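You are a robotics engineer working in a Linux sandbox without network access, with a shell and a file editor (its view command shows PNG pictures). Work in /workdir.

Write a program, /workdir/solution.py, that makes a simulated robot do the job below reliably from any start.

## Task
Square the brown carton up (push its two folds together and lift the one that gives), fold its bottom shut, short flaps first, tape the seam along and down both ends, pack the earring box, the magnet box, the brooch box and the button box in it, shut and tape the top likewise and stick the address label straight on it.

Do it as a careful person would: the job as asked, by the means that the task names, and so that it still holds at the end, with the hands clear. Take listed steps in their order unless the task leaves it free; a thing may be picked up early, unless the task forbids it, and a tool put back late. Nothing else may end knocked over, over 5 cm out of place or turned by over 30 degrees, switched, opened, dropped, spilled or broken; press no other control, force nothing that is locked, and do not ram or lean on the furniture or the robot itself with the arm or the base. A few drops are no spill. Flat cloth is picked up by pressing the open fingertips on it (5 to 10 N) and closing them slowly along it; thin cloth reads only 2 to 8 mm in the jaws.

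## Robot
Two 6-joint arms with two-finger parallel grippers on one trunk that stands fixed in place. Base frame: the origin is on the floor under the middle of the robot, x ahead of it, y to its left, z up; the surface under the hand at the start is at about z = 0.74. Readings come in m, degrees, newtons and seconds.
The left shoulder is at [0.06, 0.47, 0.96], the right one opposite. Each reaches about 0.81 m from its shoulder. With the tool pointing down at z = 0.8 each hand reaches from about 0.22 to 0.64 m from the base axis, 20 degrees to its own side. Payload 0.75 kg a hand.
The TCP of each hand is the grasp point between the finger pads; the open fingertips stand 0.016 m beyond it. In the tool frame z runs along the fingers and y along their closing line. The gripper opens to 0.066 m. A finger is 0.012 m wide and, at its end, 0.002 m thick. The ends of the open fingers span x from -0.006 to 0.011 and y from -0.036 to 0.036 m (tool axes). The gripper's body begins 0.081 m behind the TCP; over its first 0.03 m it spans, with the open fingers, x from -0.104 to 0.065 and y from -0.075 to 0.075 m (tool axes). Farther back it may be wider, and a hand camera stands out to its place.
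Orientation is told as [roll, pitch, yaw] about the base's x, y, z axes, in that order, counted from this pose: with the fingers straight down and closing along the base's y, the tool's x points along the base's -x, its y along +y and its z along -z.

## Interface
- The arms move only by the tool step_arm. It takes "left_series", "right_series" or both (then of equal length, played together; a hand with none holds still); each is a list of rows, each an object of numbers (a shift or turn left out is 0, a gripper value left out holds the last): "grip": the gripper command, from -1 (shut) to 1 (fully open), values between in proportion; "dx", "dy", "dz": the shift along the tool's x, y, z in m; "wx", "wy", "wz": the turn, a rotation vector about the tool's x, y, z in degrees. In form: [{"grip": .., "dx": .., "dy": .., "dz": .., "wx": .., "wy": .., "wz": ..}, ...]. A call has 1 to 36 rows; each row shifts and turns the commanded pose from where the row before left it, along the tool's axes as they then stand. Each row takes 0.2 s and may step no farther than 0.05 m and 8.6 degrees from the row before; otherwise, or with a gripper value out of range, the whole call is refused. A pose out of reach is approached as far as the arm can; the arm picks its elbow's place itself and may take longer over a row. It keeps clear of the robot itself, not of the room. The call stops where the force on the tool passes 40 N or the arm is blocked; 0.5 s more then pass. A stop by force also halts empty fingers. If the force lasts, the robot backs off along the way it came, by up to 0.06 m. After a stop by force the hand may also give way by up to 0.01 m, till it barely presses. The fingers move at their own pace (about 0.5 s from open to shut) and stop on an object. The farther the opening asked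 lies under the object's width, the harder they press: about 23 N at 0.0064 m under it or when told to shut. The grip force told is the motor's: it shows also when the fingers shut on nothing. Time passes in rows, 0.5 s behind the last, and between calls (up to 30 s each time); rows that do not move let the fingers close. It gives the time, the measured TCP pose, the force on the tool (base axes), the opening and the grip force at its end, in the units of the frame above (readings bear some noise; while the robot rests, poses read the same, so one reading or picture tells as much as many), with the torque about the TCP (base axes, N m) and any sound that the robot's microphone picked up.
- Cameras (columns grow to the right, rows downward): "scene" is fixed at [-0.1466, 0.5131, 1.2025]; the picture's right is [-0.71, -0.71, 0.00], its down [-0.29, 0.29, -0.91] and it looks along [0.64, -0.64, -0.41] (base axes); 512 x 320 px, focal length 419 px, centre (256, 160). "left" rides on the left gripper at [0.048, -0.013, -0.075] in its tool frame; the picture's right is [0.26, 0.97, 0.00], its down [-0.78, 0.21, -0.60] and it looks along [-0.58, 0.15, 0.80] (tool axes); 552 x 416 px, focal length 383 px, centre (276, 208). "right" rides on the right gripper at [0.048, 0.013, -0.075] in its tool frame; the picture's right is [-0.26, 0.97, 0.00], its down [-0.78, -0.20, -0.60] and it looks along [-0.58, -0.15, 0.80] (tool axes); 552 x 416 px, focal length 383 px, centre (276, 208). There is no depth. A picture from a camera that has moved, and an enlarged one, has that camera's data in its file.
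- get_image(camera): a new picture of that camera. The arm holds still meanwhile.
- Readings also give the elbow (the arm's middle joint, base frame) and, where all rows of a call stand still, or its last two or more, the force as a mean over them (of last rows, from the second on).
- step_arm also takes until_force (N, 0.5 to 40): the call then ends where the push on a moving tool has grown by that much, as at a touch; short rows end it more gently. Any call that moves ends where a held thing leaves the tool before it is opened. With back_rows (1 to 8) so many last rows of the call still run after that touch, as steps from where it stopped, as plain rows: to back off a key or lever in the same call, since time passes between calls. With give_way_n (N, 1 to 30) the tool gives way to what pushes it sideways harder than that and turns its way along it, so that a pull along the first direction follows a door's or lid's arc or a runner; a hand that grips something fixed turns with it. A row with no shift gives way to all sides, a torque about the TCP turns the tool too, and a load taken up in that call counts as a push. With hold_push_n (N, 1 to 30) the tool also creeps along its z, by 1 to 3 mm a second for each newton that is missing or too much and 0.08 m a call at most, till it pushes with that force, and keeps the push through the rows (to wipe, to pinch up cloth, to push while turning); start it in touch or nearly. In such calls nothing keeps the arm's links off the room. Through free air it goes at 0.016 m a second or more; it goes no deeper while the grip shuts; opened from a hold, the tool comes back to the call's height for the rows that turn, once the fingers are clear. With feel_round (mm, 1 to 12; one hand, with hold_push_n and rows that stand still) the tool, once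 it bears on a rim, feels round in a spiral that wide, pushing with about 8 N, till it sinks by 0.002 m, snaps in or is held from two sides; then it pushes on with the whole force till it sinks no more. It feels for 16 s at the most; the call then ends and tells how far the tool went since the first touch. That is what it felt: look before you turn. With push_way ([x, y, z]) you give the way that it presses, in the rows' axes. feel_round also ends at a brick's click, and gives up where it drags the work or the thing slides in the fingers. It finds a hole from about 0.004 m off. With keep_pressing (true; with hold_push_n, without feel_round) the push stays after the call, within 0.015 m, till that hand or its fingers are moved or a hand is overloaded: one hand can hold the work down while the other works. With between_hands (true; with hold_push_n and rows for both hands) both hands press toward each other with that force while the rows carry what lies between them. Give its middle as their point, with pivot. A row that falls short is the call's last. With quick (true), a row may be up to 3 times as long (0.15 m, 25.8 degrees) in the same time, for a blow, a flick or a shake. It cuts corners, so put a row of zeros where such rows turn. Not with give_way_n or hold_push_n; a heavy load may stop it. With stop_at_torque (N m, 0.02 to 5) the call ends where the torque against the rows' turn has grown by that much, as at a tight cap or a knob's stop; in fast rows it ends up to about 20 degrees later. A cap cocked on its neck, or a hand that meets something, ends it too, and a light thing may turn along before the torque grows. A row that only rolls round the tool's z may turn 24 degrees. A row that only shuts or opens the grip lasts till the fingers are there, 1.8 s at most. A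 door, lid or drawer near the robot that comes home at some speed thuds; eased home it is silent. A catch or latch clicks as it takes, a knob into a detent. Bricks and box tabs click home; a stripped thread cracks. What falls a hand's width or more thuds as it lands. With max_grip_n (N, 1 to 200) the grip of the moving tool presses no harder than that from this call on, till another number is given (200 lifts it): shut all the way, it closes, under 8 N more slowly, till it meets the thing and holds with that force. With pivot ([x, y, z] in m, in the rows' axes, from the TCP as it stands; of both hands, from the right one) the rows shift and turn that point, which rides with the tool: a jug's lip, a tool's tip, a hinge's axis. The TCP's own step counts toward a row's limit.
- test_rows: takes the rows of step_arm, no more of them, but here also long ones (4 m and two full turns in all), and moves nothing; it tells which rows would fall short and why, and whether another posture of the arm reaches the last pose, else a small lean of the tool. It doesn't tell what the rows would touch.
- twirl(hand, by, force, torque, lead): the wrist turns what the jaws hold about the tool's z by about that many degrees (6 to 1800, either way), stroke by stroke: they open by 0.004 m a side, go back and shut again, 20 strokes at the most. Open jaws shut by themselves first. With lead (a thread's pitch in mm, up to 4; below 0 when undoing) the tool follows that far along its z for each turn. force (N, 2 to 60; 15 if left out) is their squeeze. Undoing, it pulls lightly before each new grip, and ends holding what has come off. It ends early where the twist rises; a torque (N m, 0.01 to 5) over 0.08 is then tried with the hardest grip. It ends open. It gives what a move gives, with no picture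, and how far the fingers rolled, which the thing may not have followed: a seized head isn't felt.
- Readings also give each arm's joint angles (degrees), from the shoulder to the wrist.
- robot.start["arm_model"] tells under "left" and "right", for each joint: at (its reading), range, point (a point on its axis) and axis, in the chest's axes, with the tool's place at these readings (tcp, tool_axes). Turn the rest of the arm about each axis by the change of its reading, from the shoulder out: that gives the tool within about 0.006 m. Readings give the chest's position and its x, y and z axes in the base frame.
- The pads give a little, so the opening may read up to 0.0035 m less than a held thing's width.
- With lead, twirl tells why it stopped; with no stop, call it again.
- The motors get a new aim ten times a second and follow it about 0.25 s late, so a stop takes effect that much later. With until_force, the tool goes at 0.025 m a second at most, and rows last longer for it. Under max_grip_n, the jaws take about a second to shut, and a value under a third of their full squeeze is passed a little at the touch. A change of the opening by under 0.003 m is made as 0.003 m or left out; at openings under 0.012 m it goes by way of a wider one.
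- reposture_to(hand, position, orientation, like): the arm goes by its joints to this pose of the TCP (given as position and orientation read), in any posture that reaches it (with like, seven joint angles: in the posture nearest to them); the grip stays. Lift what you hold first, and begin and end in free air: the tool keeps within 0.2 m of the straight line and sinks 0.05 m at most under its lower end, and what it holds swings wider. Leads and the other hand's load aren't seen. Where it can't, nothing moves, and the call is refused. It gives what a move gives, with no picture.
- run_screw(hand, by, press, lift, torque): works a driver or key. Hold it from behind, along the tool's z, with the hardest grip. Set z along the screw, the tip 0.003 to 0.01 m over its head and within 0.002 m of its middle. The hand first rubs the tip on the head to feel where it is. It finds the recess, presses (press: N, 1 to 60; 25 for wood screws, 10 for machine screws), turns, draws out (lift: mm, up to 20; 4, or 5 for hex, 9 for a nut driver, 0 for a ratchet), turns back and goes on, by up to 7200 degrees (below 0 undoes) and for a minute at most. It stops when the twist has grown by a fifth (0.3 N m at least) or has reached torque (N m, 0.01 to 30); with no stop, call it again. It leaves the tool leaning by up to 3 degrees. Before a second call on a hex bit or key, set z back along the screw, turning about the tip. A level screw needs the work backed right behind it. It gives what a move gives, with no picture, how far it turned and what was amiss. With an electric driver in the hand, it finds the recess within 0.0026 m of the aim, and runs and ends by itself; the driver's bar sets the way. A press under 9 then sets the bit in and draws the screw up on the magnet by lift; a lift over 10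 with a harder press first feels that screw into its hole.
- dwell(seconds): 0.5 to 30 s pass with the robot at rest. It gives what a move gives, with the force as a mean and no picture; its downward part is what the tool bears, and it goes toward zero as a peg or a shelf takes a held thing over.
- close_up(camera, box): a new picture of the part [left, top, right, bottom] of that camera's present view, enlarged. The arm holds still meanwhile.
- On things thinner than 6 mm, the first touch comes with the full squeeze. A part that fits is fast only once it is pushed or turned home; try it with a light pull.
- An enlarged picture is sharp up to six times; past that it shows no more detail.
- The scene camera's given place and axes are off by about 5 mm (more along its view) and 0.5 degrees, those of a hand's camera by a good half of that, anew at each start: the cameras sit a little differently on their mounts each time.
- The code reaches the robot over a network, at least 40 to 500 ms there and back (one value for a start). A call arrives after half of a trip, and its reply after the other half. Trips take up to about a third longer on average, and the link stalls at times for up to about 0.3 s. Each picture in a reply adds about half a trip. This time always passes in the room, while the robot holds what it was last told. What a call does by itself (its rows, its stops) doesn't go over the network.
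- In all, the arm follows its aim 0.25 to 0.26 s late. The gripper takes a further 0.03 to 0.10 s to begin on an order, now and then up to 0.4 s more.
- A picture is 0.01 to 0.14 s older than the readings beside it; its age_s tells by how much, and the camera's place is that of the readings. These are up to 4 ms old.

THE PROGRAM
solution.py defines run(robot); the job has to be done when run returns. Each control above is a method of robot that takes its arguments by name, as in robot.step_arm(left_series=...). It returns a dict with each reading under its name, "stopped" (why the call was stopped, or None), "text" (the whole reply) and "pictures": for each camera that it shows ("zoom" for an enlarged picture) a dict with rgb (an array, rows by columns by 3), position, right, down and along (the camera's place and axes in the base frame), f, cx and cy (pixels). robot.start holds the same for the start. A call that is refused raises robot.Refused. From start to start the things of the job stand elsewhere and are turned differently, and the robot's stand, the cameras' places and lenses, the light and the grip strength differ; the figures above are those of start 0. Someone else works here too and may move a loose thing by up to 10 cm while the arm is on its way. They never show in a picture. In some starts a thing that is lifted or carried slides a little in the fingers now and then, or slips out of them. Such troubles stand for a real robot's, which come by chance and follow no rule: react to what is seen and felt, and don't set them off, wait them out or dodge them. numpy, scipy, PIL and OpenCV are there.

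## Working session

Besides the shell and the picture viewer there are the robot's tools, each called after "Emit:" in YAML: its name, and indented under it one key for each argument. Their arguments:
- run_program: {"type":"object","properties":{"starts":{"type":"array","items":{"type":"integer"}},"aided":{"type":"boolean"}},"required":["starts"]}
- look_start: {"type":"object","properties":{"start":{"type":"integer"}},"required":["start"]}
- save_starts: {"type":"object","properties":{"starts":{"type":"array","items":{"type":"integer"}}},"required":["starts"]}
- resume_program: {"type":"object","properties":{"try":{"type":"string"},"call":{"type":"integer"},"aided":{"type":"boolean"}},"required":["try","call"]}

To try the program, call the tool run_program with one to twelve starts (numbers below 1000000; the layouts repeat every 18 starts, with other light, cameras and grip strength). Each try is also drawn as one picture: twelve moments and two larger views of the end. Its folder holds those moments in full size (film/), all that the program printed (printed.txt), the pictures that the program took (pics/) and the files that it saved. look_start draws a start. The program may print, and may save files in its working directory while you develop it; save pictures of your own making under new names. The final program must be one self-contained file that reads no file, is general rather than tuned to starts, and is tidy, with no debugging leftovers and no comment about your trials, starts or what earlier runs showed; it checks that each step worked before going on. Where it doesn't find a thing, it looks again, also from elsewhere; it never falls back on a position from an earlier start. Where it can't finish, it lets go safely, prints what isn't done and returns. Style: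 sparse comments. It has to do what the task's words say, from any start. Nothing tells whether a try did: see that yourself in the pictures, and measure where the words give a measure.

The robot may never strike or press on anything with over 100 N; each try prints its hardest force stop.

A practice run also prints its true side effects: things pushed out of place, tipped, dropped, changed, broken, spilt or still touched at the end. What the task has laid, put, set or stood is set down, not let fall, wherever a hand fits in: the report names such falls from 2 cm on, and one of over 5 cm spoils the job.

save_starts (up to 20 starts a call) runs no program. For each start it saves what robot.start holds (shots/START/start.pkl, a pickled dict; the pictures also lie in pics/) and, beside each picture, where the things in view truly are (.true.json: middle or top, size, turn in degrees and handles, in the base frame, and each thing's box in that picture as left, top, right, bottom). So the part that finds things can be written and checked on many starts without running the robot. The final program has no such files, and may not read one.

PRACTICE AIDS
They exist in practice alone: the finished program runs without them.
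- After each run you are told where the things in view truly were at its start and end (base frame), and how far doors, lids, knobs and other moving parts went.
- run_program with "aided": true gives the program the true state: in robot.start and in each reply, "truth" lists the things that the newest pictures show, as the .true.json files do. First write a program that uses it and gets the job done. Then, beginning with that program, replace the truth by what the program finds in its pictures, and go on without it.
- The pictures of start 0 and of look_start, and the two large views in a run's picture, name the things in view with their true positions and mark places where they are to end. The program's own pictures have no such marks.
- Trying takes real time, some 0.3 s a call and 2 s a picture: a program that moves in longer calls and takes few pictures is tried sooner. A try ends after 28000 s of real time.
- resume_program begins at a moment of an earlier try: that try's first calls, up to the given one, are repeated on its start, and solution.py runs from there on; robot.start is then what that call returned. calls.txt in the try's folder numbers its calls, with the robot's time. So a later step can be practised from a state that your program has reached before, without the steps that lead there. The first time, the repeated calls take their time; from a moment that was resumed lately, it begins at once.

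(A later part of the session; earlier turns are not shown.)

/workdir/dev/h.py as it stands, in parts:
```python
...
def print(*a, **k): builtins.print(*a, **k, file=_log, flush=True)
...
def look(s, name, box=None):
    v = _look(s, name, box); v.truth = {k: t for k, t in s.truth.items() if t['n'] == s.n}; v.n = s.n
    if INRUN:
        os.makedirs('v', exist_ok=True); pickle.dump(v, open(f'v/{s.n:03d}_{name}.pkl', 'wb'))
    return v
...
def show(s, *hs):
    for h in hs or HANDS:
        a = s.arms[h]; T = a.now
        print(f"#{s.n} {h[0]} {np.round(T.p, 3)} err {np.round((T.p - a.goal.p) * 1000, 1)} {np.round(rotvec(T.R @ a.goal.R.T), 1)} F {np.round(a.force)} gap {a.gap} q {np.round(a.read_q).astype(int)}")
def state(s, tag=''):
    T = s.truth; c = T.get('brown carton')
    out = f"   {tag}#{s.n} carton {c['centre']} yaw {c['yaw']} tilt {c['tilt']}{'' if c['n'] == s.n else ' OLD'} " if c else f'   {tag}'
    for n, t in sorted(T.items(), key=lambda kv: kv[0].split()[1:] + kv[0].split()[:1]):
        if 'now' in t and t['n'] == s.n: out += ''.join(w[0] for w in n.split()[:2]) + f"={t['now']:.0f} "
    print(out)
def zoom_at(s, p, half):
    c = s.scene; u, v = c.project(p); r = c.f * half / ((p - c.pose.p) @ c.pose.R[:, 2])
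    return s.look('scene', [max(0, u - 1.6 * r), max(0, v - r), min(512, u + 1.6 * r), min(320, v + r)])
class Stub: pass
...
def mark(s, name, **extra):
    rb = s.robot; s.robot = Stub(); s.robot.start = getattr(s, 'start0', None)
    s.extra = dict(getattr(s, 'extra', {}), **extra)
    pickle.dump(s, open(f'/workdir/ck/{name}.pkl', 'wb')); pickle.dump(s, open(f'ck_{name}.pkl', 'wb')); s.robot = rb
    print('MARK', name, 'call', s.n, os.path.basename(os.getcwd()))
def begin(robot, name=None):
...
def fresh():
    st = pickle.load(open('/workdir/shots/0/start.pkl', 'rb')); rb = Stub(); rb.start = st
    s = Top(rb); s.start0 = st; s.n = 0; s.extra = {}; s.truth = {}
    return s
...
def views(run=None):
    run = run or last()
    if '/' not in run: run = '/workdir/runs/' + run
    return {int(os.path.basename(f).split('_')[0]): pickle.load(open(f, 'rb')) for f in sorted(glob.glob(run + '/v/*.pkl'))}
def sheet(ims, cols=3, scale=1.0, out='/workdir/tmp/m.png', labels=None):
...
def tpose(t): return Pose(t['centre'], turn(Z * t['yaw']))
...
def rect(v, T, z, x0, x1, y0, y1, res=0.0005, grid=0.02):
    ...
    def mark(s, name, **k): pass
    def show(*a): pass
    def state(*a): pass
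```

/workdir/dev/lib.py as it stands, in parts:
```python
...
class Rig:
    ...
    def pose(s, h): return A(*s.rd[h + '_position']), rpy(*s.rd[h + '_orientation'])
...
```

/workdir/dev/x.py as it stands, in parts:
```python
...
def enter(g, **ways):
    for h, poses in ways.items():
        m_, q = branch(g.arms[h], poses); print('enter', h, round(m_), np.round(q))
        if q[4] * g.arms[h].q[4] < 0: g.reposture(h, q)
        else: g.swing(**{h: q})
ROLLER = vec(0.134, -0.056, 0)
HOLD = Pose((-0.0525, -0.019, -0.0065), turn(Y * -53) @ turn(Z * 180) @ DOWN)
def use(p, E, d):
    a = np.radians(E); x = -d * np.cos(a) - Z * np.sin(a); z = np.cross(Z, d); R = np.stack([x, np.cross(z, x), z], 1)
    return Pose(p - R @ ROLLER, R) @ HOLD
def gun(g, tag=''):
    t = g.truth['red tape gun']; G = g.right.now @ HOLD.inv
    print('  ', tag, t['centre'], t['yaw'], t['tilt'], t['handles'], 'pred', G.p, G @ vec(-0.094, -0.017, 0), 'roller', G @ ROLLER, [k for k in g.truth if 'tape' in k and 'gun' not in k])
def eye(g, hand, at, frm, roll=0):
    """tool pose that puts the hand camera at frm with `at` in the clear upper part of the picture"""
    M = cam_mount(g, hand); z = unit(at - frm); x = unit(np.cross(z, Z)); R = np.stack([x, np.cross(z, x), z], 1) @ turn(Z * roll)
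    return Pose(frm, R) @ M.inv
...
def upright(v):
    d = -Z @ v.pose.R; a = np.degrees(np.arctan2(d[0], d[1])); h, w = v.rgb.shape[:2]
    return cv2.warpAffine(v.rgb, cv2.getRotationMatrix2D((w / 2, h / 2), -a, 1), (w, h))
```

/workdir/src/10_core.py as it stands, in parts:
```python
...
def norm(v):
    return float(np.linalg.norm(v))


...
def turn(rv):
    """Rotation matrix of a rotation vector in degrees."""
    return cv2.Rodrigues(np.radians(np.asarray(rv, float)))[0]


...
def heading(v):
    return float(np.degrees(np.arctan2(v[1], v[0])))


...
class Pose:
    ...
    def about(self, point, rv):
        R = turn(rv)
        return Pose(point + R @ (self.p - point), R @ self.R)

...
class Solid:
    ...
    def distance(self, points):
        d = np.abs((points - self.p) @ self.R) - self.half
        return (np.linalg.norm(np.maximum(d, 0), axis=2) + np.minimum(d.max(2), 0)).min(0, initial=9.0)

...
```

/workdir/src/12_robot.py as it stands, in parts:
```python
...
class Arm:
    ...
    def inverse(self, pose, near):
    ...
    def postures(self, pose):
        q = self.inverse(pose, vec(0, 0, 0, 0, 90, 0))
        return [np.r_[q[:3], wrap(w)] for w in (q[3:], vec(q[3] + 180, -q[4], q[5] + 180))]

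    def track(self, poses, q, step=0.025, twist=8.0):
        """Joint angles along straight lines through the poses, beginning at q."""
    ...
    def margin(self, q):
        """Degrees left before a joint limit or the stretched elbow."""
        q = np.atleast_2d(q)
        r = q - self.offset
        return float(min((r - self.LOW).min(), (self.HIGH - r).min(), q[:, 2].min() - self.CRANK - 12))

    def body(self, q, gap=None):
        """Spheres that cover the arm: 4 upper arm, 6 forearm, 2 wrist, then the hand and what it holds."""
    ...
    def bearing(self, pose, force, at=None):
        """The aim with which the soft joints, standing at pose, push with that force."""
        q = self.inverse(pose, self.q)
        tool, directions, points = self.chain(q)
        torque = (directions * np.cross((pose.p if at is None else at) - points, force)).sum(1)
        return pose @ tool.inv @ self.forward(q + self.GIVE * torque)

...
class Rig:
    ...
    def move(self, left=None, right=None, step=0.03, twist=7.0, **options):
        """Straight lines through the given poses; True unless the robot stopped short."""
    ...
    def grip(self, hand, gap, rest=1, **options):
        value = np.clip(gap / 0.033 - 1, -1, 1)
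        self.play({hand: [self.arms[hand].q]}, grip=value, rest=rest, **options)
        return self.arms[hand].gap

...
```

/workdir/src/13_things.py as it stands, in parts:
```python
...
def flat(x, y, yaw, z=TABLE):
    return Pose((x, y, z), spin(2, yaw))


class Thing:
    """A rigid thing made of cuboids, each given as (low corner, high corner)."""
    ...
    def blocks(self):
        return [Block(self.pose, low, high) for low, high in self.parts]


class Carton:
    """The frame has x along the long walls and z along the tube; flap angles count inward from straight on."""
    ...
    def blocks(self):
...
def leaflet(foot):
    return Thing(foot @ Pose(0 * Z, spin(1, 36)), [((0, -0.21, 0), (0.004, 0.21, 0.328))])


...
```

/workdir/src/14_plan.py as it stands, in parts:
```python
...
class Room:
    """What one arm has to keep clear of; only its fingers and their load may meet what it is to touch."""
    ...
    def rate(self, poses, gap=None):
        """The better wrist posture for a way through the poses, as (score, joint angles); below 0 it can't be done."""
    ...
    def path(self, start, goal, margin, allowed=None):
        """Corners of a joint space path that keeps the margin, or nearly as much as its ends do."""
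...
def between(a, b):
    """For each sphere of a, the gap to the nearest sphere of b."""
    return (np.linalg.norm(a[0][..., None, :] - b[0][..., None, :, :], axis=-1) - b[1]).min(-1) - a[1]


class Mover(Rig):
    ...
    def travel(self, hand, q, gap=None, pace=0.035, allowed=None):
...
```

View /workdir/tmp/m.png

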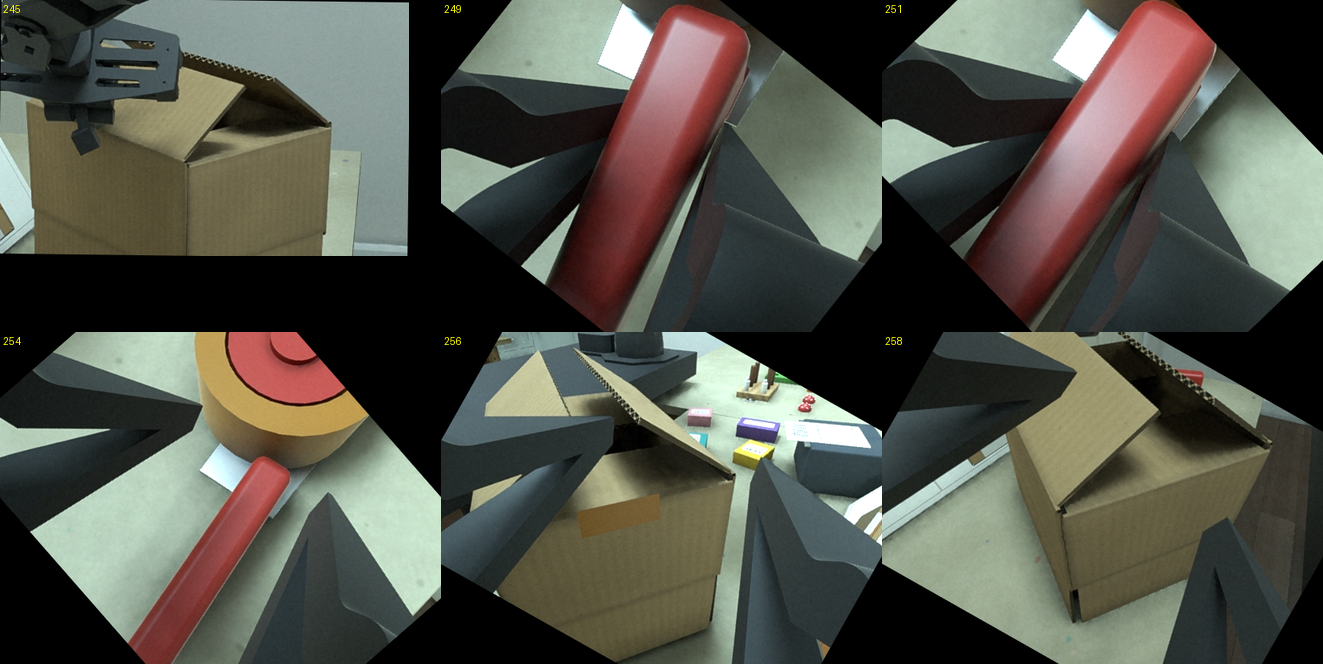

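```bash
cd /workdir; cat >> dev/x.py <<'E'
def true_roller(g, B):
    t = g.truth['red tape gun']; c, hd = B.inv @ vec(*t['centre']), B.inv @ vec(*t['handles'][0])
    a = np.arctan2(c[2] - hd[2], c[0] - hd[0]) - np.arctan2(0.017, 0.094); x = vec(np.cos(a), 0, np.sin(a)); y = vec(-np.sin(a), 0, np.cos(a))
    return np.round((c + x * 0.134 - y * 0.056) * 1000), round(-np.degrees(a)), round(c[1] * 1000), round(hd[1] * 1000), t['n'] == g.n
E
cat > solution.py <<'E'
import sys; sys.path.insert(0, '/workdir/dev')
from x import *
def run(robot):
    g = begin(robot, 'tape0'); a = g.right
    B = Pose((0.411, -0.1025, 0.916), turn(Z * -43)); u, v = B.R[:, 0], B.R[:, 1]
    a.weight, a.centre_of_mass, a.bias = 4.0, HOLD.inv @ vec(0.03, 0, 0), np.zeros(6)
    e, r = 0.1085, 0.013
    def W(x, z, E, n=(0, 0), force=0):
        T = use(B @ vec(x, -0.006, z), E, -u)
        return a.bearing(T, -force * (B.R @ vec(n[0], 0, n[1])), B @ vec(x, 0, z)) + B.R @ vec(n[0], 0, n[1]) * -force * 0.0007, T
    def go(*args, step=0.008, rest=0, see=False, **k):
        aim, T = W(*args, **k); g.move(right=aim, step=step, twist=4, rest=rest)
        print(f'#{g.n}', np.round(args[:3], 3), args[4:], 'roller', np.round(B.inv @ (a.now @ HOLD.inv @ ROLLER) * 1000), 'dq', np.round(a.q - a.read_q - a.offset, 1), a.gap)
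        if see: g.look('scene'); print('      true', true_roller(g, B), B.inv @ vec(*g.truth['brown carton']['centre']))
    go(e + 0.03, -0.06, 85, rest=1, see=True)
    for F in (5, 7, 9):
        go(e + r, -0.065, 85, (1, 0), F, rest=2, see=True); go(e + r, -0.03, 85, (1, 0), F); go(e + 0.025, -0.04, 85)
    go(e + 0.03, -0.06, 120, step=0.02, see=True)
    for F in (3, 5, 7):
        go(e + r, -0.065, 120, (1, 0), F, rest=2, see=True); go(e + r, -0.03, 120, (1, 0), F); go(e + 0.025, -0.04, 120)
E
dev/dry 1 3
```

```text
#236 [  0.122  -0.03  120.   ] (7,) roller [ 98.  -4. -25.] dq [ 0. -0. -0. -0.  0. -0.] 0.0218
#237 [  0.134  -0.04  120.   ] () roller [134.  -6. -40.] dq [ 0. -0. -0. -0.  0. -0.] 0.0218
dry ok
```

Emit:
resume_program:
  try: "042_start1"
  call: 209
  aided: true

```text
start 1: the program ran to its end; ended at 472 s after 28 calls; force stops 0; side effects: order back bottom is still touched; order front bottom is still touched; order gun is still touched; picture: runs/047_start1/film.png
truly, at the start (base frame, m): brown carton middle [0.426, -0.021, 0.742], turned -97.0 degrees; earring box middle [0.309, 0.33, 0.753], turned -161.0 degrees; brown carton inside top [0.384, -0.016, 0.818], turned -97.0 degrees; magnet box middle [0.36, 0.175, 0.755], turned -72.0 degrees; brooch box middle [0.467, 0.209, 0.752], turned 169.0 degrees; button box middle [0.445, 0.319, 0.754], turned 4.0 degrees; address label middle [0.567, 0.21, 0.815], turned -76.0 degrees; brown carton front bottom flap middle [0.34, -0.011, 0.742], turned to 0.0 degrees (shut 90.0, open 0.0); brown carton left bottom flap middle [0.348, 0.018, 0.748], turned to 0.0 degrees (shut 90.0, open 0.0); brown carton back bottom flap middle [0.323, -0.16, 0.751],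 turned to 0.0 degrees (shut 90.0, open 0.0); brown carton left wall middle [0.43, 0.009, 0.748], turned to 2.0 degrees (shut 90.0, open 0.0); brown carton back wall middle [0.409, -0.17, 0.751], turned to 178.0 degrees (shut 90.0, open 0.0); brown carton left top flap middle [0.511, -0.001, 0.748], turned to 0.0 degrees (shut 90.0, open 0.0); brown carton front top flap middle [0.512, -0.031, 0.742], turned to 0.0 degrees (shut 90.0, open 0.0); brown carton back top flap middle [0.495, -0.18, 0.751], turned to 0.0 degrees (shut 90.0, open 0.0); carton leaflet middle [0.684, -0.096, 0.873], turned -101.0 degrees
truly, at the end (base frame, m): earring box middle [0.309, 0.33, 0.753], turned -161.0 degrees; brown carton inside top [0.409, -0.101, 0.906], turned -42.0 degrees; magnet box middle [0.36, 0.175, 0.755], turned -72.0 degrees; brooch box middle [0.467, 0.209, 0.752], turned 169.0 degrees; button box middle [0.445, 0.319, 0.754], turned 4.0 degrees; address label middle [0.567, 0.21, 0.815], turned -76.0 degrees; brown carton left bottom flap middle [0.359, -0.058, 0.903], turned to 97.2 degrees (shut 90.0, open 0.0); brown carton front bottom flap middle [0.383, -0.129, 0.912], turned to 90.1 degrees (shut 90.0, open 0.0); brown carton back bottom flap middle [0.439, -0.076, 0.912], turned to 90.4 degrees (shut 90.0, open 0.0); red tape gun middle [0.593, -0.271, 0.968], turned 139.0 degrees; brown carton left wall middle [0.332, -0.031, 0.864], turned to 87.4 degrees (shut 90.0, open 0.0); brown carton back wall middle [0.465, -0.048, 0.864], turned to 92.6 degrees (shut 90.0, open 0.0); brown carton left top flap middle [0.333, -0.032, 0.782], turned to 1.3 degrees (shut 90.0, open 0.0); brown carton right wall middle [0.49, -0.174, 0.864], turned to 87.4 degrees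 (shut 90.0, open 0.0); brown carton back top flap middle [0.465, -0.048, 0.778], turned to -0.1 degrees (shut 90.0, open 0.0); carton leaflet middle [0.693, -0.086, 0.873], turned -99.0 degrees
truly, parts that move: brown carton front bottom flap turns from 90 (shut) to 0 (open) degrees: 0 at the start, 0 to 90.1 on the way, 90.1 at the end; brown carton left bottom flap turns from 90 (shut) to 0 (open) degrees: 0 at the start, 0 to 97.2 on the way, 97.2 at the end; brown carton back bottom flap turns from 90 (shut) to 0 (open) degrees: 0 at the start, 0 to 90.4 on the way, 90.4 at the end; brown carton left wall turns from 90 (shut) to 0 (open) degrees: 2 at the start, 2 to 87.4 on the way, 87.4 at the end; brown carton back wall turns from 90 (shut) to 0 (open) degrees: 178 at the start, 92.6 to 178 on the way, 92.6 at the end; brown carton left top flap turns from 90 (shut) to 0 (open) degrees: 0 at the start, 0 to 1.3 on the way, 1.3 at the end; brown carton front top flap turns from 90 (shut) to 0 (open) degrees: 0 at the start, 0 to 0 on the way, 0 at the end; brown carton back top flap turns from 90 (shut) to 0 (open) degrees: 0 at the start, -0.2 to 0 on the way, -0.1 at the end
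```

```bash
cd /workdir; cat $(dev/L)/log.txt | cut -c1-150
```

```text
#210 [ 0.138 -0.06  85.   ] () roller [138.  -5. -64.] dq [-0.2 -0.6  0.3  0.4  0.  -0.3] 0.0218
      true (array([134.,   3., -64.]), 85, 3, 5, True) [-0.0023 -0.0767 -0.052 ]
#212 [ 0.122 -0.065 85.   ] (5,) roller [115.  -6. -69.] dq [ 0.6 -0.6  0.5  0.7 -0.1  1.4] 0.0218
      true (array([115.,   2., -69.]), 84, 2, 4, True) [-0.0023 -0.0767 -0.052 ]
#214 [ 0.122 -0.03  85.   ] (5,) roller [115.  -5. -38.] dq [ 0.4 -0.9  0.1  1.2  0.5  0.9] 0.0218
#215 [ 0.134 -0.04  85.   ] () roller [133.  -3. -36.] dq [-0.2  0.2  0.3  0.1  0.1 -0.4] 0.0218
#216 [ 0.122 -0.065 85.   ] (7,) roller [111.  -4. -65.] dq [ 0.7 -0.2  0.6  1.3  0.1  1.2] 0.0218
      true (array([115.,   3., -66.]), 83, 3, 4, True) [-0.0023 -0.0767 -0.052 ]
   TEXT 218 ['heard: rip']
#218 [ 0.122 -0.03  85.   ] (7,) roller [110.  -5. -36.] dq [ 0.5 -0.8  0.4  1.6  0.3  0.9] 0.0218
#219 [ 0.134 -0.04  85.   ] () roller [132.  -4. -36.] dq [-0.3  0.1  0.6  0.5 -0.4 -0.9] 0.0218
#220 [ 0.122 -0.065 85.   ] (9,) roller [106.  -3. -65.] dq [ 0.8 -0.5  0.9  1.3  0.   1.6] 0.0222
      true (array([116.,   4., -68.]), 82, 4, 6, True) [-0.0023 -0.0767 -0.052 ]
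#222 [ 0.122 -0.03  85.   ] (9,) roller [104.  -4. -35.] dq [ 0.6 -1.   0.9  1.7 -0.2  1.4] 0.0222
#223 [ 0.134 -0.04  85.   ] () roller [134.  -2. -33.] dq [-0.1  0.1  1.   0.1 -0.4 -0.1] 0.0218
   TEXT 224 ['heard: snap']
#224 [  0.138  -0.06  120.   ] () roller [139.  -6. -57.] dq [-0.2  0.2  0.5  0.4 -0.2 -0.3] 0.0218
      true (array([139.,   4., -58.]), 119, 4, 4, True) [-0.0023 -0.0767 -0.052 ]
#226 [  0.122  -0.065 120.   ] (3,) roller [120.  -7. -71.] dq [ 0.5 -0.8  0.4  0.4  0.3  0.6] 0.0218
      true (array([119.,   1., -73.]), 119, 1, 3, True) [-0.0023 -0.0767 -0.052 ]
#228 [  0.122  -0.03  120.   ] (3,) roller [119.  -8. -37.] dq [ 0.4 -0.8  0.3  0.6  0.1  1. ] 0.0218
#229 [  0.134  -0.04  120.   ] () roller [133.  -6. -36.] dq [-0.1  0.2  0.7  0.3 -0.5 -0.4] 0.0218
#230 [  0.122  -0.065 120.   ] (5,) roller [117.  -8. -71.] dq [ 0.7 -0.8  0.6  0.8  0.1  1. ] 0.0218
      true (array([120.,   1., -76.]), 118, 1, 4, True) [-0.0023 -0.0767 -0.052 ]
#232 [  0.122  -0.03  120.   ] (5,) roller [115.  -8. -38.] dq [ 0.5 -1.   0.4  0.9  0.2  0.9] 0.0218
#233 [  0.134  -0.04  120.   ] () roller [133.  -6. -36.] dq [-0.1  0.4  0.2  0.2 -0.1 -0.3] 0.0218
#234 [  0.122  -0.065 120.   ] (7,) roller [114.  -8. -69.] dq [ 1.  -0.6  0.5  1.   0.4  1.1] 0.0218
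      true (array([121.,   0., -78.]), 117, 0, 3, True) [-0.0023 -0.0767 -0.052 ]
#236 [  0.122  -0.03  120.   ] (7,) roller [112.  -7. -37.] dq [ 0.8 -0.8  0.2  0.8  0.5  1.7] 0.0222
#237 [  0.134  -0.04  120.   ] () roller [133.  -7. -36.] dq [-0.   0.6 -0.2  0.1 -0.1 -0. ] 0.0218
```

```bash
cd /workdir; cat > tmp/t2.py <<'E'
import sys; sys.path.insert(0,'/workdir/dev')
from x import *
ims=[]
for s in (1,6):
    g=pickle.load(open(f'ck/cal_{s}.pkl','rb')); V=g.extra['views']; t=g.truth['red tape gun']; G=tpose(t); print(t)
    vs=sorted([v for v in V if 'red tape gun' in v.truth and v.name=='right'],key=lambda v:norm((v.pose.p-G@ROLLER)[:2]))[:3]
    v=vs[0] if s==1 else vs[1]; print(G.inv@v.pose.p)
    im=rect(v,G,0.026,0.0,0.17,-0.09,0.05,0.00025); ims.append(im)
sheet(ims,2)
for s in range(9):
    g=pickle.load(open(f'ck/cal_{s}.pkl','rb')); t=g.truth['red tape gun']; print(s,t['centre'],t['yaw'],round(heading(vec(*t['handles'][0])-g.right.shoulder)), g.truth.get('carton leaflet',{}).get('centre'))
E
python3 -B tmp/t2.py
```

```text
{'name': 'red tape gun', 'centre': [0.496, -0.439, 0.769], 'size': [0.307, 0.125, 0.058], 'yaw': 8.0, 'tilt': 0, 'foot_top_z': [0.74, 0.798], 'handles': [[0.406, -0.469, 0.769]], 'n': 23}
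[-0.0692  0.0308  0.3765]
{'name': 'red tape gun', 'centre': [0.45, -0.537, 0.769], 'size': [0.307, 0.125, 0.058], 'yaw': 1.0, 'tilt': 0, 'foot_top_z': [0.74, 0.798], 'handles': [[0.357, -0.555, 0.769]], 'n': 20}
[-0.0203  0.1119  0.3847]
0 [0.51, -0.553, 0.769] 10.0 -18 None
1 [0.496, -0.439, 0.769] 8.0 0 [0.684, -0.096, 0.873]
2 [0.464, -0.592, 0.769] 10.0 -26 [0.724, -0.256, 0.873]
3 [0.517, -0.554, 0.769] 7.0 -17 None
4 [0.515, -0.562, 0.769] -3.0 -16 None
5 [0.58, -0.48, 0.769] 5.0 -5 None
6 [0.45, -0.537, 0.769] 1.0 -16 None
7 [0.426, -0.508, 0.769] 0.0 -11 [0.672, -0.213, 0.873]
8 [0.464, -0.592, 0.769] 10.0 -26 [0.724, -0.256, 0.873]
```

View /workdir/tmp/m.png

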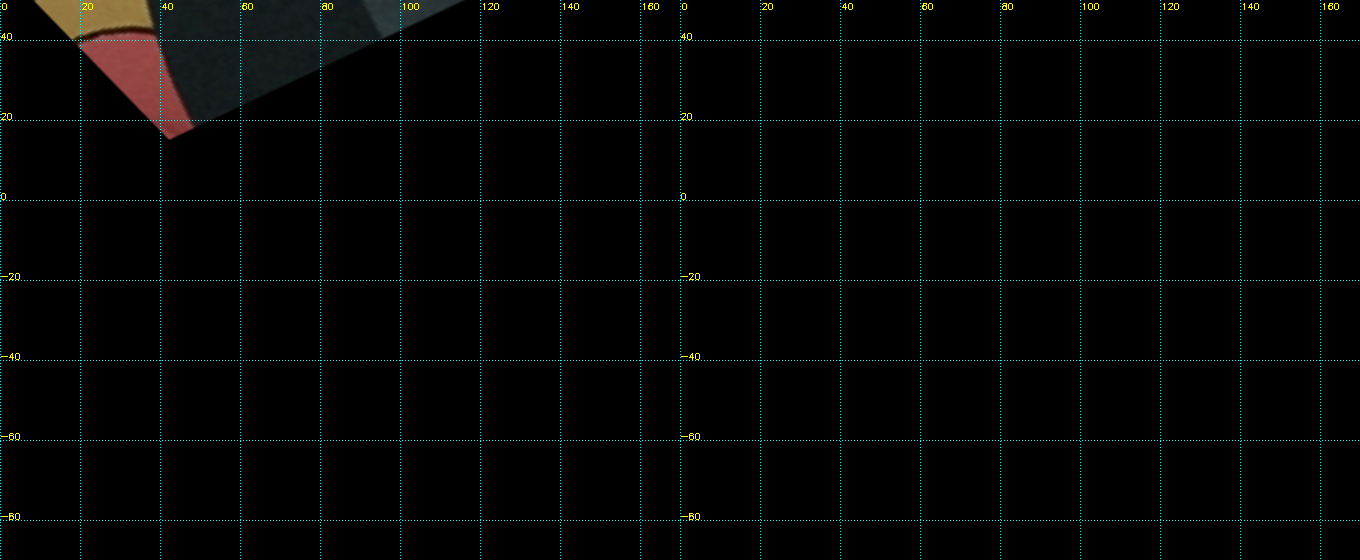

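```bash
cd /workdir
sed -i 's/ROLLER = vec(0.134, -0.056, 0)/ROLLER = vec(0.1405, -0.0495, 0)/; s/x \* 0.134 - y \* 0.056/x * 0.1405 - y * 0.0495/' dev/x.py
cat > solution.py <<'E'
import sys; sys.path.insert(0, '/workdir/dev')
from x import *
def run(robot):
    g = begin(robot, 'tape0'); a = g.right
    B = Pose((0.411, -0.1025, 0.916), turn(Z * -43)); u, v = B.R[:, 0], B.R[:, 1]
    c = g.things['carton'] = Carton(B - Z * 0.052, 90); c.flaps[0] = 90
    g.things['leaflet'] = leaflet(flat(0.585, -0.077, -11)); g.things['feeder'] = Thing(flat(0.593, 0.217, -76), FEEDER)
    a.weight, a.centre_of_mass, a.bias = 4.5, HOLD.inv @ vec(0.03, 0, 0), np.zeros(6)
    a.held = np.array([[*(HOLD.inv @ vec(*p[:3])), p[3]] for p in ((0.033, 0.006, 0, 0.06), (0.125, -0.04, 0, 0.04), (-0.13, -0.017, 0, 0.02))])
    e, r = 0.1085, 0.013
    def W(x, z, E, n=(0, 0), force=0):
        T = use(B @ vec(x, -0.008, z), E, -u)
        return a.bearing(T, -force * (B.R @ vec(n[0], 0, n[1])), B @ vec(x, 0, z)) + B.R @ vec(n[0], 0, n[1]) * -force * 0.0007, T
    def go(*args, step=0.008, rest=0, see=False, **k):
        aim, T = W(*args, **k); g.move(right=aim, step=step, twist=4, rest=rest)
        print(f'#{g.n}', np.round(args[:3], 3), args[4:], 'roller', np.round(B.inv @ (a.now @ HOLD.inv @ ROLLER) * 1000), 'dq', np.round(a.q - a.read_q - a.offset, 1), a.gap)
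        if see: g.look('scene'); print('      true', true_roller(g, B), B.inv @ vec(*g.truth['brown carton']['centre']))
    go(e + 0.03, -0.06, 85, rest=1)
    go(e + r, -0.06, 85, (1, 0), 7.5, rest=2)
    for z in (-0.04, -0.02, -0.003): go(e + r, z, 85, (1, 0), 7.5)
    go(e + r, 0.008, 85, (1, 0), 2); go(e + r, 0.024, 85); go(e - 0.004, 0.022, 83, see=True)
    go(e - 0.006, r, 83, (0, 1), 7, rest=1, see=True)
    for x in (0.08, 0.055, 0.03): go(x, r, 80, (0, 1), 7)
    mark(g, 'tape1')
    g.move(left=[g.left.goal + Z * 0.06, g.left.goal + vec(0.0, 0.2, 0.08)], step=0.02)
    for x in (0.0, -0.03, -0.06, -0.09): go(x, r, np.interp(x, (-0.1, 0.03), (42, 80)), (0, 1), 7)
    opts = []
    for az in (-90, -80, -100, -70):
        for lean in (45, 55):
            R = turn(Z * az) @ turn(Y * -lean) @ DOWN; S = Pose(B @ vec(0.015, 0.02, 0) - R @ vec(0.009, 0, 0.016), R)
            opts.append((0, {'left': [S + Z * 0.04, S]}, (S, az, lean)))
    S, az, lean = g.enter(opts, 'hold', touch=['carton']); print(az, lean)
    g.move(left=g.left.bearing(S, -Z * 18), step=0.008, rest=1); show(g, 'left')
    mark(g, 'tape2'); g.look('left')
    go(-e, r, 40, (0, 1), 6); go(-e - r - 0.006, 0.012, 38, step=0.005); go(-e - r - 0.004, -0.008, 38, step=0.005, see=True)
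    go(-e - r, -0.012, 38, (-1, 0), 7, rest=1, see=True)
    for z in (-0.03, -0.045, -0.06): go(-e - r, z, 38, (-1, 0), 7, see=z < -0.05)
    mark(g, 'tape3')
    for E in (46, 54, 62, 70): go(-e - r, -0.06, E, (-1, 0), 4, rest=1)
    go(-e - 0.05, -0.05, 62, see=True); g.move(left=[g.left.goal + Z * 0.08, g.left.goal + vec(0, 0.2, 0.1)]); go(-e - 0.03, 0.04, 65, step=0.02); go(0.0, 0.07, 80, step=0.03); go(0.1, 0.07, 80, step=0.03); g.move(right=a.goal + vec(-0.1, -0.25, 0))
    zoom_at(g, B @ vec(-0.06, 0, 0), 0.1); state(g); gun(g)
    G = Pose((0.496, -0.439, 0.772), turn(Z * 8)); T = G @ HOLD; T = T.about(T.p, Z * 3)
    q = a.inverse(T + Z * 0.08, vec(0, 0, 0, 160, 30, 0))
    g.travel('right', q, pace=0.022, allowed=lambda R: (R @ HOLD.R.T)[..., 2, 2] > -0.15)
    T0 = G @ Pose((-0.050, -0.017, -0.005), turn(Y * -44) @ turn(Z * 180) @ DOWN); T0 = T0.about(T0.p, Z * 3)
    g.move(right=[T + Z * 0.02, T0], step=0.006, rest=2); g.look('right'); gun(g)
    g.grip('right', 0.05, rest=2); a.weight = 0; a.held = np.zeros((0, 4)); g.move(right=T0 + Z * 0.08, step=0.015); g.look('right'); gun(g)
    mark(g, 'taped')
    for h, at, frm in (('right', B @ vec(0.09, 0, -0.02), B @ vec(0.25, -0.05, 0.1)), ('left', B @ vec(-0.09, 0, -0.02), B @ vec(-0.22, 0.05, 0.13))):
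        g.enter([(0, {h: [eye(g, h, at, frm, roll)]}, None) for roll in range(0, 360, 30)], 'look'); g.look(h)
E
dev/dry 1 3
```

```text
  File "m.py", line 672, in enter
    raise Trouble(f'no way to {what}')
m.Trouble: no way to hold
```

Emit:
resume_program:
  try: "042_start1"
  call: 209
  aided: true

```text
start 1: the program crashed; ended at 462 s after 19 calls; force stops 0; side effects: order gun is still touched; picture: runs/048_start1/film.png
truly, at the start (base frame, m): brown carton middle [0.426, -0.021, 0.742], turned -97.0 degrees; earring box middle [0.309, 0.33, 0.753], turned -161.0 degrees; brown carton inside top [0.384, -0.016, 0.818], turned -97.0 degrees; magnet box middle [0.36, 0.175, 0.755], turned -72.0 degrees; brooch box middle [0.467, 0.209, 0.752], turned 169.0 degrees; button box middle [0.445, 0.319, 0.754], turned 4.0 degrees; address label middle [0.567, 0.21, 0.815], turned -76.0 degrees; brown carton front bottom flap middle [0.34, -0.011, 0.742], turned to 0.0 degrees (shut 90.0, open 0.0); brown carton left bottom flap middle [0.348, 0.018, 0.748], turned to 0.0 degrees (shut 90.0, open 0.0); brown carton back bottom flap middle [0.323, -0.16, 0.751], turned to 0.0 degrees (shut 90.0, open 0.0); brown carton left wall middle [0.43, 0.009, 0.748], turned to 2.0 degrees (shut 90.0, open 0.0); brown carton back wall middle [0.409, -0.17, 0.751], turned to 178.0 degrees (shut 90.0, open 0.0); brown carton left top flap middle [0.511, -0.001, 0.748], turned to 0.0 degrees (shut 90.0, open 0.0); brown carton front top flap middle [0.512, -0.031, 0.742], turned to 0.0 degrees (shut 90.0, open 0.0); brown carton back top flap middle [0.495, -0.18, 0.751], turned to 0.0 degrees (shut 90.0, open 0.0); carton leaflet middle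 [0.684, -0.096, 0.873], turned -101.0 degrees
truly, at the end (base frame, m): earring box middle [0.309, 0.33, 0.753], turned -161.0 degrees; brown carton inside top [0.409, -0.1, 0.906], turned -42.0 degrees; magnet box middle [0.36, 0.175, 0.755], turned -72.0 degrees; brooch box middle [0.467, 0.209, 0.752], turned 169.0 degrees; button box middle [0.445, 0.319, 0.754], turned 4.0 degrees; address label middle [0.567, 0.21, 0.815], turned -76.0 degrees; red tape gun middle [0.293, 0.003, 1.059], turned -45.0 degrees; brown carton left wall middle [0.332, -0.03, 0.864], turned to 87.4 degrees (shut 90.0, open 0.0); brown carton left bottom flap middle [0.359, -0.057, 0.903], turned to 97.2 degrees (shut 90.0, open 0.0); brown carton back bottom flap middle [0.44, -0.076, 0.912], turned to 90.4 degrees (shut 90.0, open 0.0); brown carton back wall middle [0.465, -0.048, 0.864], turned to 92.6 degrees (shut 90.0, open 0.0); brown carton front bottom flap middle [0.383, -0.129, 0.912], turned to 90.2 degrees (shut 90.0, open 0.0); brown carton left top flap middle [0.333, -0.031, 0.782], turned to 1.3 degrees (shut 90.0, open 0.0); brown carton back top flap middle [0.465, -0.048, 0.778], turned to 0.3 degrees (shut 90.0, open 0.0); label feeder middle [0.593, 0.217, 0.777], turned -76.0 degrees; brown carton right wall middle [0.491, -0.174, 0.864], turned to 87.4 degrees (shut 90.0, open 0.0)
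truly, parts that move: brown carton front bottom flap turns from 90 (shut) to 0 (open) degrees: 0 at the start, 0 to 90.2 on the way, 90.2 at the end; brown carton left bottom flap turns from 90 (shut) to 0 (open) degrees: 0 at the start, 0 to 97.2 on the way, 97.2 at the end; brown carton back bottom flap turns from 90 (shut) to 0 (open) degrees: 0 at the start, 0 to 90.5 on the way, 90.4 at the end; brown carton left wall turns from 90 (shut) to 0 (open) degrees: 2 at the start, 2 to 87.4 on the way, 87.4 at the end; brown carton back wall turns from 90 (shut) to 0 (open) degrees: 178 at the start, 92.6 to 178 on the way, 92.6 at the end; brown carton left top flap turns from 90 (shut) to 0 (open) degrees: 0 at the start, 0 to 1.3 on the way, 1.3 at the end; brown carton front top flap turns from 90 (shut) to 0 (open) degrees: 0 at the start, 0 to 0 on the way, 0 at the end; brown carton back top flap turns from 90 (shut) to 0 (open) degrees: 0 at the start, -0.2 to 0.3 on the way, 0.3 at the end
Traceback (most recent call last):
  File "solution.py", line 32, in run
    S, az, lean = g.enter(opts, 'hold', touch=['carton']); print(az, lean)
                  ~~~~~~~^^^^^^^^^^^^^^^^^^^^^^^^^^^^^^^^
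  File "m.py", line 672, in enter
    raise Trouble(f'no way to {what}')
m.Trouble: no way to hold
```

```bash
cd /workdir; cat $(dev/L)/log.txt | cut -c1-130; python3 -B - <<'E'
import sys; sys.path.insert(0,'/workdir/dev')
from x import *
V=views(); ks=sorted(V); ks=[k for k in ks if V[k].name!='scene' or V[k].f>500]; ks=[ks[0],ks[1],ks[-2],ks[-1]]
sheet([upright(V[k]) for k in ks],2,0.9,labels=[str(k) for k in ks])
E
```

```text
#210 [ 0.138 -0.06  85.   ] () roller [140.  -8. -64.] dq [ 0.  -0.6  0.2  0.2  0.1 -0. ] 0.0218
#211 [ 0.122 -0.06  85.   ] (7.5,) roller [113.  -7. -63.] dq [ 1.1 -0.4  0.3  1.2  0.5  2.3] 0.0222
   TEXT 212 ['heard: rip']
#212 [ 0.122 -0.04  85.   ] (7.5,) roller [111.  -7. -44.] dq [ 0.9 -0.7  0.6  1.4  0.   1.8] 0.0222
   TEXT 213 ['heard: rip']
#213 [ 0.122 -0.02  85.   ] (7.5,) roller [110.  -8. -25.] dq [ 0.9 -0.7  0.5  1.3 -0.   1.7] 0.0222
   TEXT 214 ['heard: rip']
#214 [ 0.122 -0.003 85.   ] (7.5,) roller [110.  -7.  -8.] dq [ 0.8 -0.5  0.2  1.3  0.4  1.9] 0.0222
#215 [ 0.122  0.008 85.   ] (2,) roller [114.  -5.  11.] dq [-0.2 -0.1  0.6  0.3 -0.2 -0.3] 0.0218
#216 [ 0.122  0.024 85.   ] () roller [121.  -6.  28.] dq [-0.1  0.2  0.2  0.   0.1 -0.2] 0.0218
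#217 [ 0.104  0.022 83.   ] () roller [105.  -4.  19.] dq [ 0.  -1.   0.8 -0.1 -0.   0.1] 0.0218
      true (array([104.,   3.,  18.]), 82, 3, 5, True) [-0.0023 -0.0767 -0.052 ]
   TEXT 219 ['heard: rip']
#219 [ 0.102  0.013 83.   ] (7,) roller [105.  -3.  11.] dq [-0.1  0.4  1.6  0.2  0.5 -0.1] 0.0218
      true (array([104.,   3.,  11.]), 82, 3, 5, True) [-0.0023 -0.0767 -0.052 ]
   TEXT 221 ['heard: rip']
#221 [ 0.08   0.013 80.   ] (7,) roller [85. -7. 11.] dq [0.2 0.8 1.3 0.4 0.  0.4] 0.0218
   TEXT 222 ['heard: rip']
#222 [ 0.055  0.013 80.   ] (7,) roller [61. -7. 11.] dq [0.3 1.  0.9 0.5 0.3 0.6] 0.0218
   TEXT 223 ['heard: rip']
#223 [ 0.03   0.013 80.   ] (7,) roller [33. -6. 11.] dq [0.  1.1 0.7 0.5 0.6 0.6] 0.0218
MARK tape1 call 223 048_start1
   TEXT 225 ['heard: rip']
#225 [ 0.     0.013 71.231] (7,) roller [ 2. -7. 11.] dq [-0.   0.9  1.   0.7  0.   0.7] 0.0218
   TEXT 226 ['heard: rip']
#226 [-0.03   0.013 62.462] (7,) roller [-27.  -7.  12.] dq [ 0.1  0.6  1.4  0.8 -0.5  1.6] 0.0218
   TEXT 227 ['heard: rip']
#227 [-0.06   0.013 53.692] (7,) roller [-56.  -7.  12.] dq [0.1 0.9 0.4 1.4 0.1 1.8] 0.0218
   TEXT 228 ['heard: rip']
#228 [-0.09   0.013 44.923] (7,) roller [-88.  -8.  11.] dq [-0.   1.1 -0.   1.4 -0.   1.6] 0.0218Traceback (most recent call last):
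  File "<stdin>", line 3, in <module>
IndexError: list index out of range
```

View /workdir/tmp/m.png

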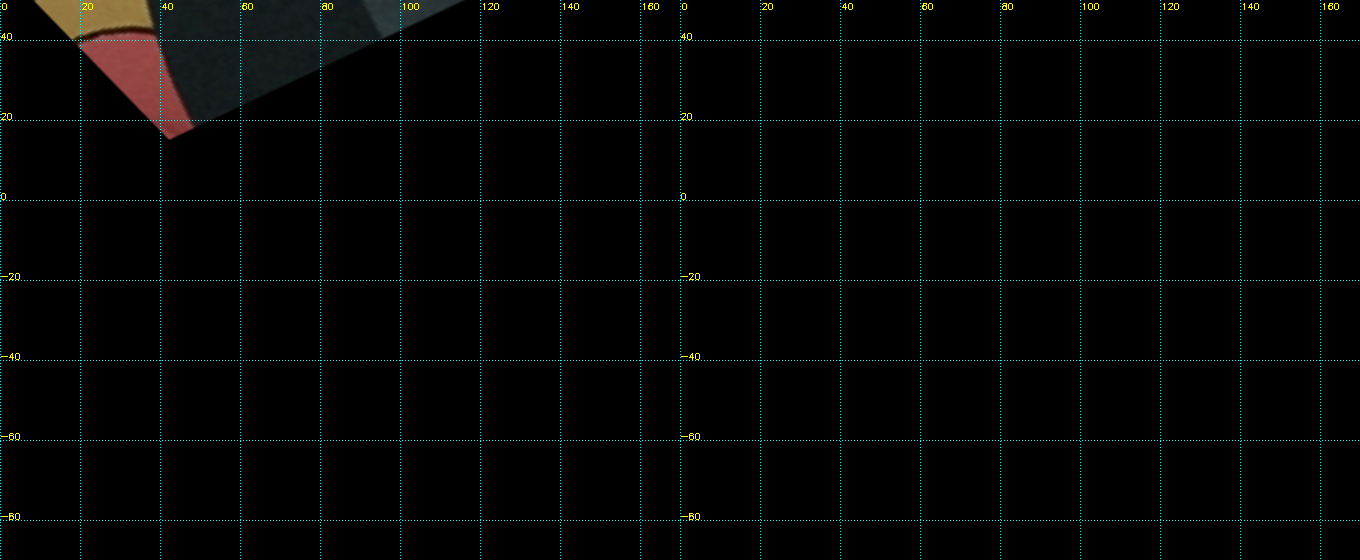

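```bash
cd /workdir; cat >> dev/h.py <<'E'
def why(g, hand, poses, gap=None, touch=(), ignore=()):
    a = g.arms[hand]; out = []
    for q in a.postures(poses[0]):
        qs = a.track(poses, q); c, r = a.body(qs, gap); worst = []
        for name, t in g.things.items():
            if name in ignore: continue
            d = Solid(t.blocks()).distance(c.reshape(-1, 3)).reshape(len(c), -1) - r
            if name in touch: d = d[:, :27]
            worst.append((round(d.min() * 1000), name, int(d.min(0).argmin())))
        o = g.arms[HANDS[1 - HANDS.index(hand)]]
        if 'arm' not in ignore: d = between((c, r), o.body(o.q)) - 0.01; worst.append((round(d.min() * 1000), 'arm', int(d.min(0).argmin())))
        k = int(np.argmin([a.margin(x) for x in qs]))
        out.append(f'm {a.margin(qs):.0f} {np.round(qs[k]).astype(int)} q5 {np.abs(qs[:, 4]).min():.0f} {min(worst)}')
    return ' | '.join(out)
E
cat > tmp/t1.py <<'E'
import sys; sys.path.insert(0,'/workdir/dev')
from x import *
g=begin(None,'tape1'); B = Pose((0.411, -0.1025, 0.916), turn(Z * -43)); u=B.R[:,0]
for x,z,E in ((-0.09,0.013,45),(-0.12,-0.06,38),(-0.12,-0.06,65)):
  g.right.q=g.right.inverse(use(B@vec(x,0,z),E,-u),vec(83,27,63,-51,80,28)); print(x,z,E,np.round(g.right.q))
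  for p in ((0.0,0.035),(0.02,0.05)):
    for az in (-90,-105):
        for lean in (60,):
            R = turn(Z * az) @ turn(Y * -lean) @ DOWN; S = Pose(B @ vec(*p, 0) - R @ vec(0.009, 0, 0.016), R)
            print('  ',p,az,lean,why(g,'left',[S+Z*0.03,S],0.066,['carton']).split('|')[0])
E
python3 -B tmp/t1.py
```

```text
-0.09 0.013 45 [ 85.  30.  58. -55.  84.  24.]
   (0.0, 0.035) -90 60 m 25 [-44  42  70 -69  42  90] q5 42 (-25, 'arm', 13) 
   (0.0, 0.035) -105 60 m 16 [-41  51  53 -63  61  89] q5 61 (-6, 'arm', 33) 
   (0.02, 0.05) -90 60 m 21 [-43  46  62 -65  45  86] q5 45 (-2, 'arm', 13) 
   (0.02, 0.05) -105 60 m 10 [-40  57  40 -60  65  84] q5 65 (14, 'robot', 0) 
-0.12 -0.06 38 [ 90.  42.  56. -61.  86.  32.]
   (0.0, 0.035) -90 60 m 25 [-44  42  70 -69  42  90] q5 42 (1, 'arm', 19) 
   (0.0, 0.035) -105 60 m 16 [-41  51  53 -63  61  89] q5 61 (14, 'robot', 0) 
   (0.02, 0.05) -90 60 m 21 [-43  46  62 -65  45  86] q5 45 (16, 'robot', 0) 
   (0.02, 0.05) -105 60 m 10 [-40  57  40 -60  65  84] q5 65 (14, 'robot', 0) 
-0.12 -0.06 65 [ 78.  20.  76. -41.  65.  34.]
   (0.0, 0.035) -90 60 m 25 [-44  42  70 -69  42  90] q5 42 (-35, 'arm', 13) 
   (0.0, 0.035) -105 60 m 16 [-41  51  53 -63  61  89] q5 61 (-15, 'arm', 34) 
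   (0.02, 0.05) -90 60 m 21 [-43  46  62 -65  45  86] q5 45 (-13, 'arm', 13) 
   (0.02, 0.05) -105 60 m 10 [-40  57  40 -60  65  84] q5 65 (10, 'arm', 34) 
```

```bash
cd /workdir; cat > tmp/t1.py <<'E'
import sys; sys.path.insert(0,'/workdir/dev')
from x import *
import itertools
g=fresh(); a=g.right; e,r=0.1085,0.013
S=[(0.033+0.028*np.cos(t),0.009+0.028*np.sin(t),0.038) for t in np.radians(np.arange(0,360,60))]+[(0.132,-0.04,0.035),(0.098,-0.03,0.033),(-0.135,-0.017,0.02),(-0.1,-0.017,0.02)]
a.held=np.array([[*(HOLD.inv@vec(x,y,0)),rr] for x,y,rr in S]); a.gap=0.022
x0,top=float(sys.argv[1]),float(sys.argv[2])
g.things['leaflet']=leaflet(flat(x0+0.19,-0.15,0)); g.things['feeder']=Thing(flat(x0+0.21,0.095,-90),FEEDER)
for y in (-0.1,-0.06,-0.02,0.02):
  row=''
  for yaw in (-55,-45,-35,-25,-15):
    B=flat(x0,y,yaw,top); u=B.R[:,0]; c=g.things['carton']=Carton(B-Z*0.0515,90); c.flaps[0]=90; c.flaps[1]=0 if top>0.9 else 90
    W=lambda x,z,E: use(B@vec(x,0,z),E,-u)
    P=[W(e+0.035,-0.06,85),W(e+r,0.02,85),W(0.03,r,80),W(-0.09,r,42),W(-e-r,r,38),W(-e-r,-0.06,38),W(-e-r,-0.06,64)]
    s,qs=Room(g,'right',['carton'],['arm']).rate(P)
    if qs is None: row+=f' | {yaw} none'; continue
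    ends=[a.inverse(T,qs[-1]) for T in P[3:]]; ob=a.body(np.array(ends)); ob=(ob[0].reshape(-1,3),np.tile(ob[1],len(ends)))
    room=Room(g,'left',['carton']); room.other=ob; best=(-9,None)
    for p,az,lean,roll in itertools.product(((0.0,0.035),(0.03,0.035),(0.06,0.035)),(-80,-95,-110),(45,60),(0,90,-90)):
        R=turn(Z*az)@turn(Y*-lean)@DOWN@turn(Z*roll); T=Pose(B@vec(*p,0)-R@vec(0.003,0,0.016),R)
        s2,_=room.rate([T],0.0)
        if s2>best[0]: best=s2,(p[0],az,lean,roll)
    row+=f' | {yaw} m{a.margin(qs):.0f} s{s:.1f} h{best[0]:.1f} {best[1]}'
  print(y,row.replace(', ',','))
E
for a in "0.39 0.916" "0.39 0.843" "0.44 0.916" "0.44 0.843"; do echo $a; python3 -B tmp/t1.py $a; done
```

```text
0.39 0.916
-0.1  | -55 m-12 s-1.0 h0.4 (0.0,-110,60,-90) | -45 m7 s0.6 h0.6 (0.0,-110,60,-90) | -35 m35 s1.0 h0.7 (0.0,-95,60,-90) | -25 m35 s1.0 h0.9 (0.0,-95,60,-90) | -15 m22 s1.0 h1.0 (0.03,-80,45,-90)
-0.06  | -55 m-12 s-1.0 h0.7 (0.03,-110,60,-90) | -45 m-12 s-1.0 h0.9 (0.0,-110,60,-90) | -35 m24 s1.0 h0.9 (0.03,-95,60,-90) | -25 m26 s1.0 h1.0 (0.06,-80,45,-90) | -15 m9 s0.7 h1.0 (0.03,-80,45,-90)
-0.02  | -55 m-12 s-1.0 h0.9 (0.0,-110,60,-90) | -45 m-12 s-1.0 h0.9 (0.0,-110,60,-90) | -35 m-12 s-1.0 h1.0 (0.0,-110,45,-90) | -25 m13 s1.0 h1.0 (0.06,-80,45,-90) | -15 m-12 s-1.0 h1.0 (0.06,-80,45,-90)
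0.02  | -55 m-12 s-1.0 h1.0 (0.06,-95,45,-90) | -45 m-12 s-1.0 h1.0 (0.0,-110,45,-90) | -35 m-12 s-1.0 h1.0 (0.0,-110,45,-90) | -25 m-12 s-1.0 h1.0 (0.06,-80,45,-90) | -15 none
0.39 0.843
-0.1  | -55 m-12 s-1.0 h0.4 (0.0,-110,60,-90) | -45 m16 s0.8 h0.6 (0.0,-110,60,-90) | -35 m29 s0.8 h0.7 (0.0,-95,60,-90) | -25 m40 s0.6 h0.7 (0.0,-95,60,90) | -15 m38 s0.2 h0.9 (0.0,-80,60,90)
-0.06  | -55 m-12 s-1.0 h0.6 (0.06,-95,45,-90) | -45 m-12 s-1.0 h0.7 (0.0,-110,60,-90) | -35 m22 s0.8 h0.7 (0.0,-110,60,90) | -25 m34 s0.6 h0.9 (0.0,-95,60,90) | -15 m33 s0.2 h1.0 (0.03,-80,45,-90)
-0.02  | -55 m-12 s-1.0 h0.7 (0.0,-110,60,-90) | -45 m-12 s-1.0 h0.9 (0.0,-110,60,90) | -35 m11 s0.8 h0.9 (0.0,-110,45,-90) | -25 m27 s0.6 h1.0 (0.06,-80,45,-90) | -15 m22 s0.2 h1.0 (0.0,-110,45,-90)
0.02  | -55 m-12 s-1.0 h1.0 (0.0,-110,45,-90) | -45 m-12 s-1.0 h1.0 (0.03,-110,45,-90) | -35 m-12 s-1.0 h1.0 (0.06,-95,45,-90) | -25 m18 s0.6 h1.0 (0.03,-110,45,-90) | -15 m2 s0.1 h1.0 (0.03,-110,45,-90)
0.44 0.916
-0.1  | -55 m-12 s-1.0 h-0.5 (0.03,-95,60,-90) | -45 m7 s0.6 h0.3 (0.03,-95,60,-90) | -35 m28 s1.0 h0.7 (0.0,-95,60,-90) | -25 m13 s1.0 h0.8 (0.0,-95,60,-90) | -15 m-12 s-1.0 h0.9 (0.0,-80,60,-90)
-0.06  | -55 m-12 s-1.0 h0.5 (0.0,-110,60,-90) | -45 m-12 s-1.0 h0.8 (0.0,-110,60,-90) | -35 m19 s1.0 h0.8 (0.0,-110,60,-90) | -25 m-12 s-1.0 h0.9 (0.0,-95,60,-90) | -15 none
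-0.02  | -55 m-12 s-1.0 h0.9 (0.0,-110,60,-90) | -45 m-12 s-1.0 h0.9 (0.0,-110,60,-90) | -35 m-12 s-1.0 h0.9 (0.0,-110,60,-90) | -25 m-12 s-1.0 h1.0 (0.06,-80,45,-90) | -15 none
0.02  | -55 m-12 s-1.0 h1.0 (0.0,-95,45,-90) | -45 m-12 s-1.0 h1.0 (0.03,-95,45,-90) | -35 m-12 s-1.0 h1.0 (0.0,-110,45,-90) | -25 none | -15 none
0.44 0.843
-0.1  | -55 m-12 s-1.0 h-0.5 (0.03,-95,60,-90) | -45 m16 s0.8 h0.2 (0.03,-95,60,-90) | -35 m30 s0.8 h0.6 (0.0,-95,60,-90) | -25 m35 s0.8 h0.6 (0.0,-95,60,-90) | -15 m21 s0.8 h0.7 (0.0,-80,60,90)
-0.06  | -55 m-12 s-1.0 h0.4 (0.06,-80,45,-90) | -45 m-12 s-1.0 h0.5 (0.06,-80,45,-90) | -35 m22 s0.8 h0.8 (0.03,-95,60,-90) | -25 m27 s0.8 h0.8 (0.0,-95,60,-90) | -15 m7 s0.6 h0.9 (0.0,-80,60,90)
-0.02  | -55 m-12 s-1.0 h0.8 (0.0,-110,60,-90) | -45 m-12 s-1.0 h0.9 (0.0,-110,60,90) | -35 m12 s0.8 h0.9 (0.0,-110,60,-90) | -25 m14 s0.8 h0.9 (0.0,-110,60,-90) | -15 m-12 s-1.0 h1.0 (0.03,-80,45,-90)
0.02  | -55 m-12 s-1.0 h0.9 (0.0,-110,45,-90) | -45 m-12 s-1.0 h0.9 (0.0,-110,60,-90) | -35 m-12 s-1.0 h0.9 (0.0,-110,45,-90) | -25 m-12 s-1.0 h1.0 (0.06,-80,45,-90) | -15 none
```

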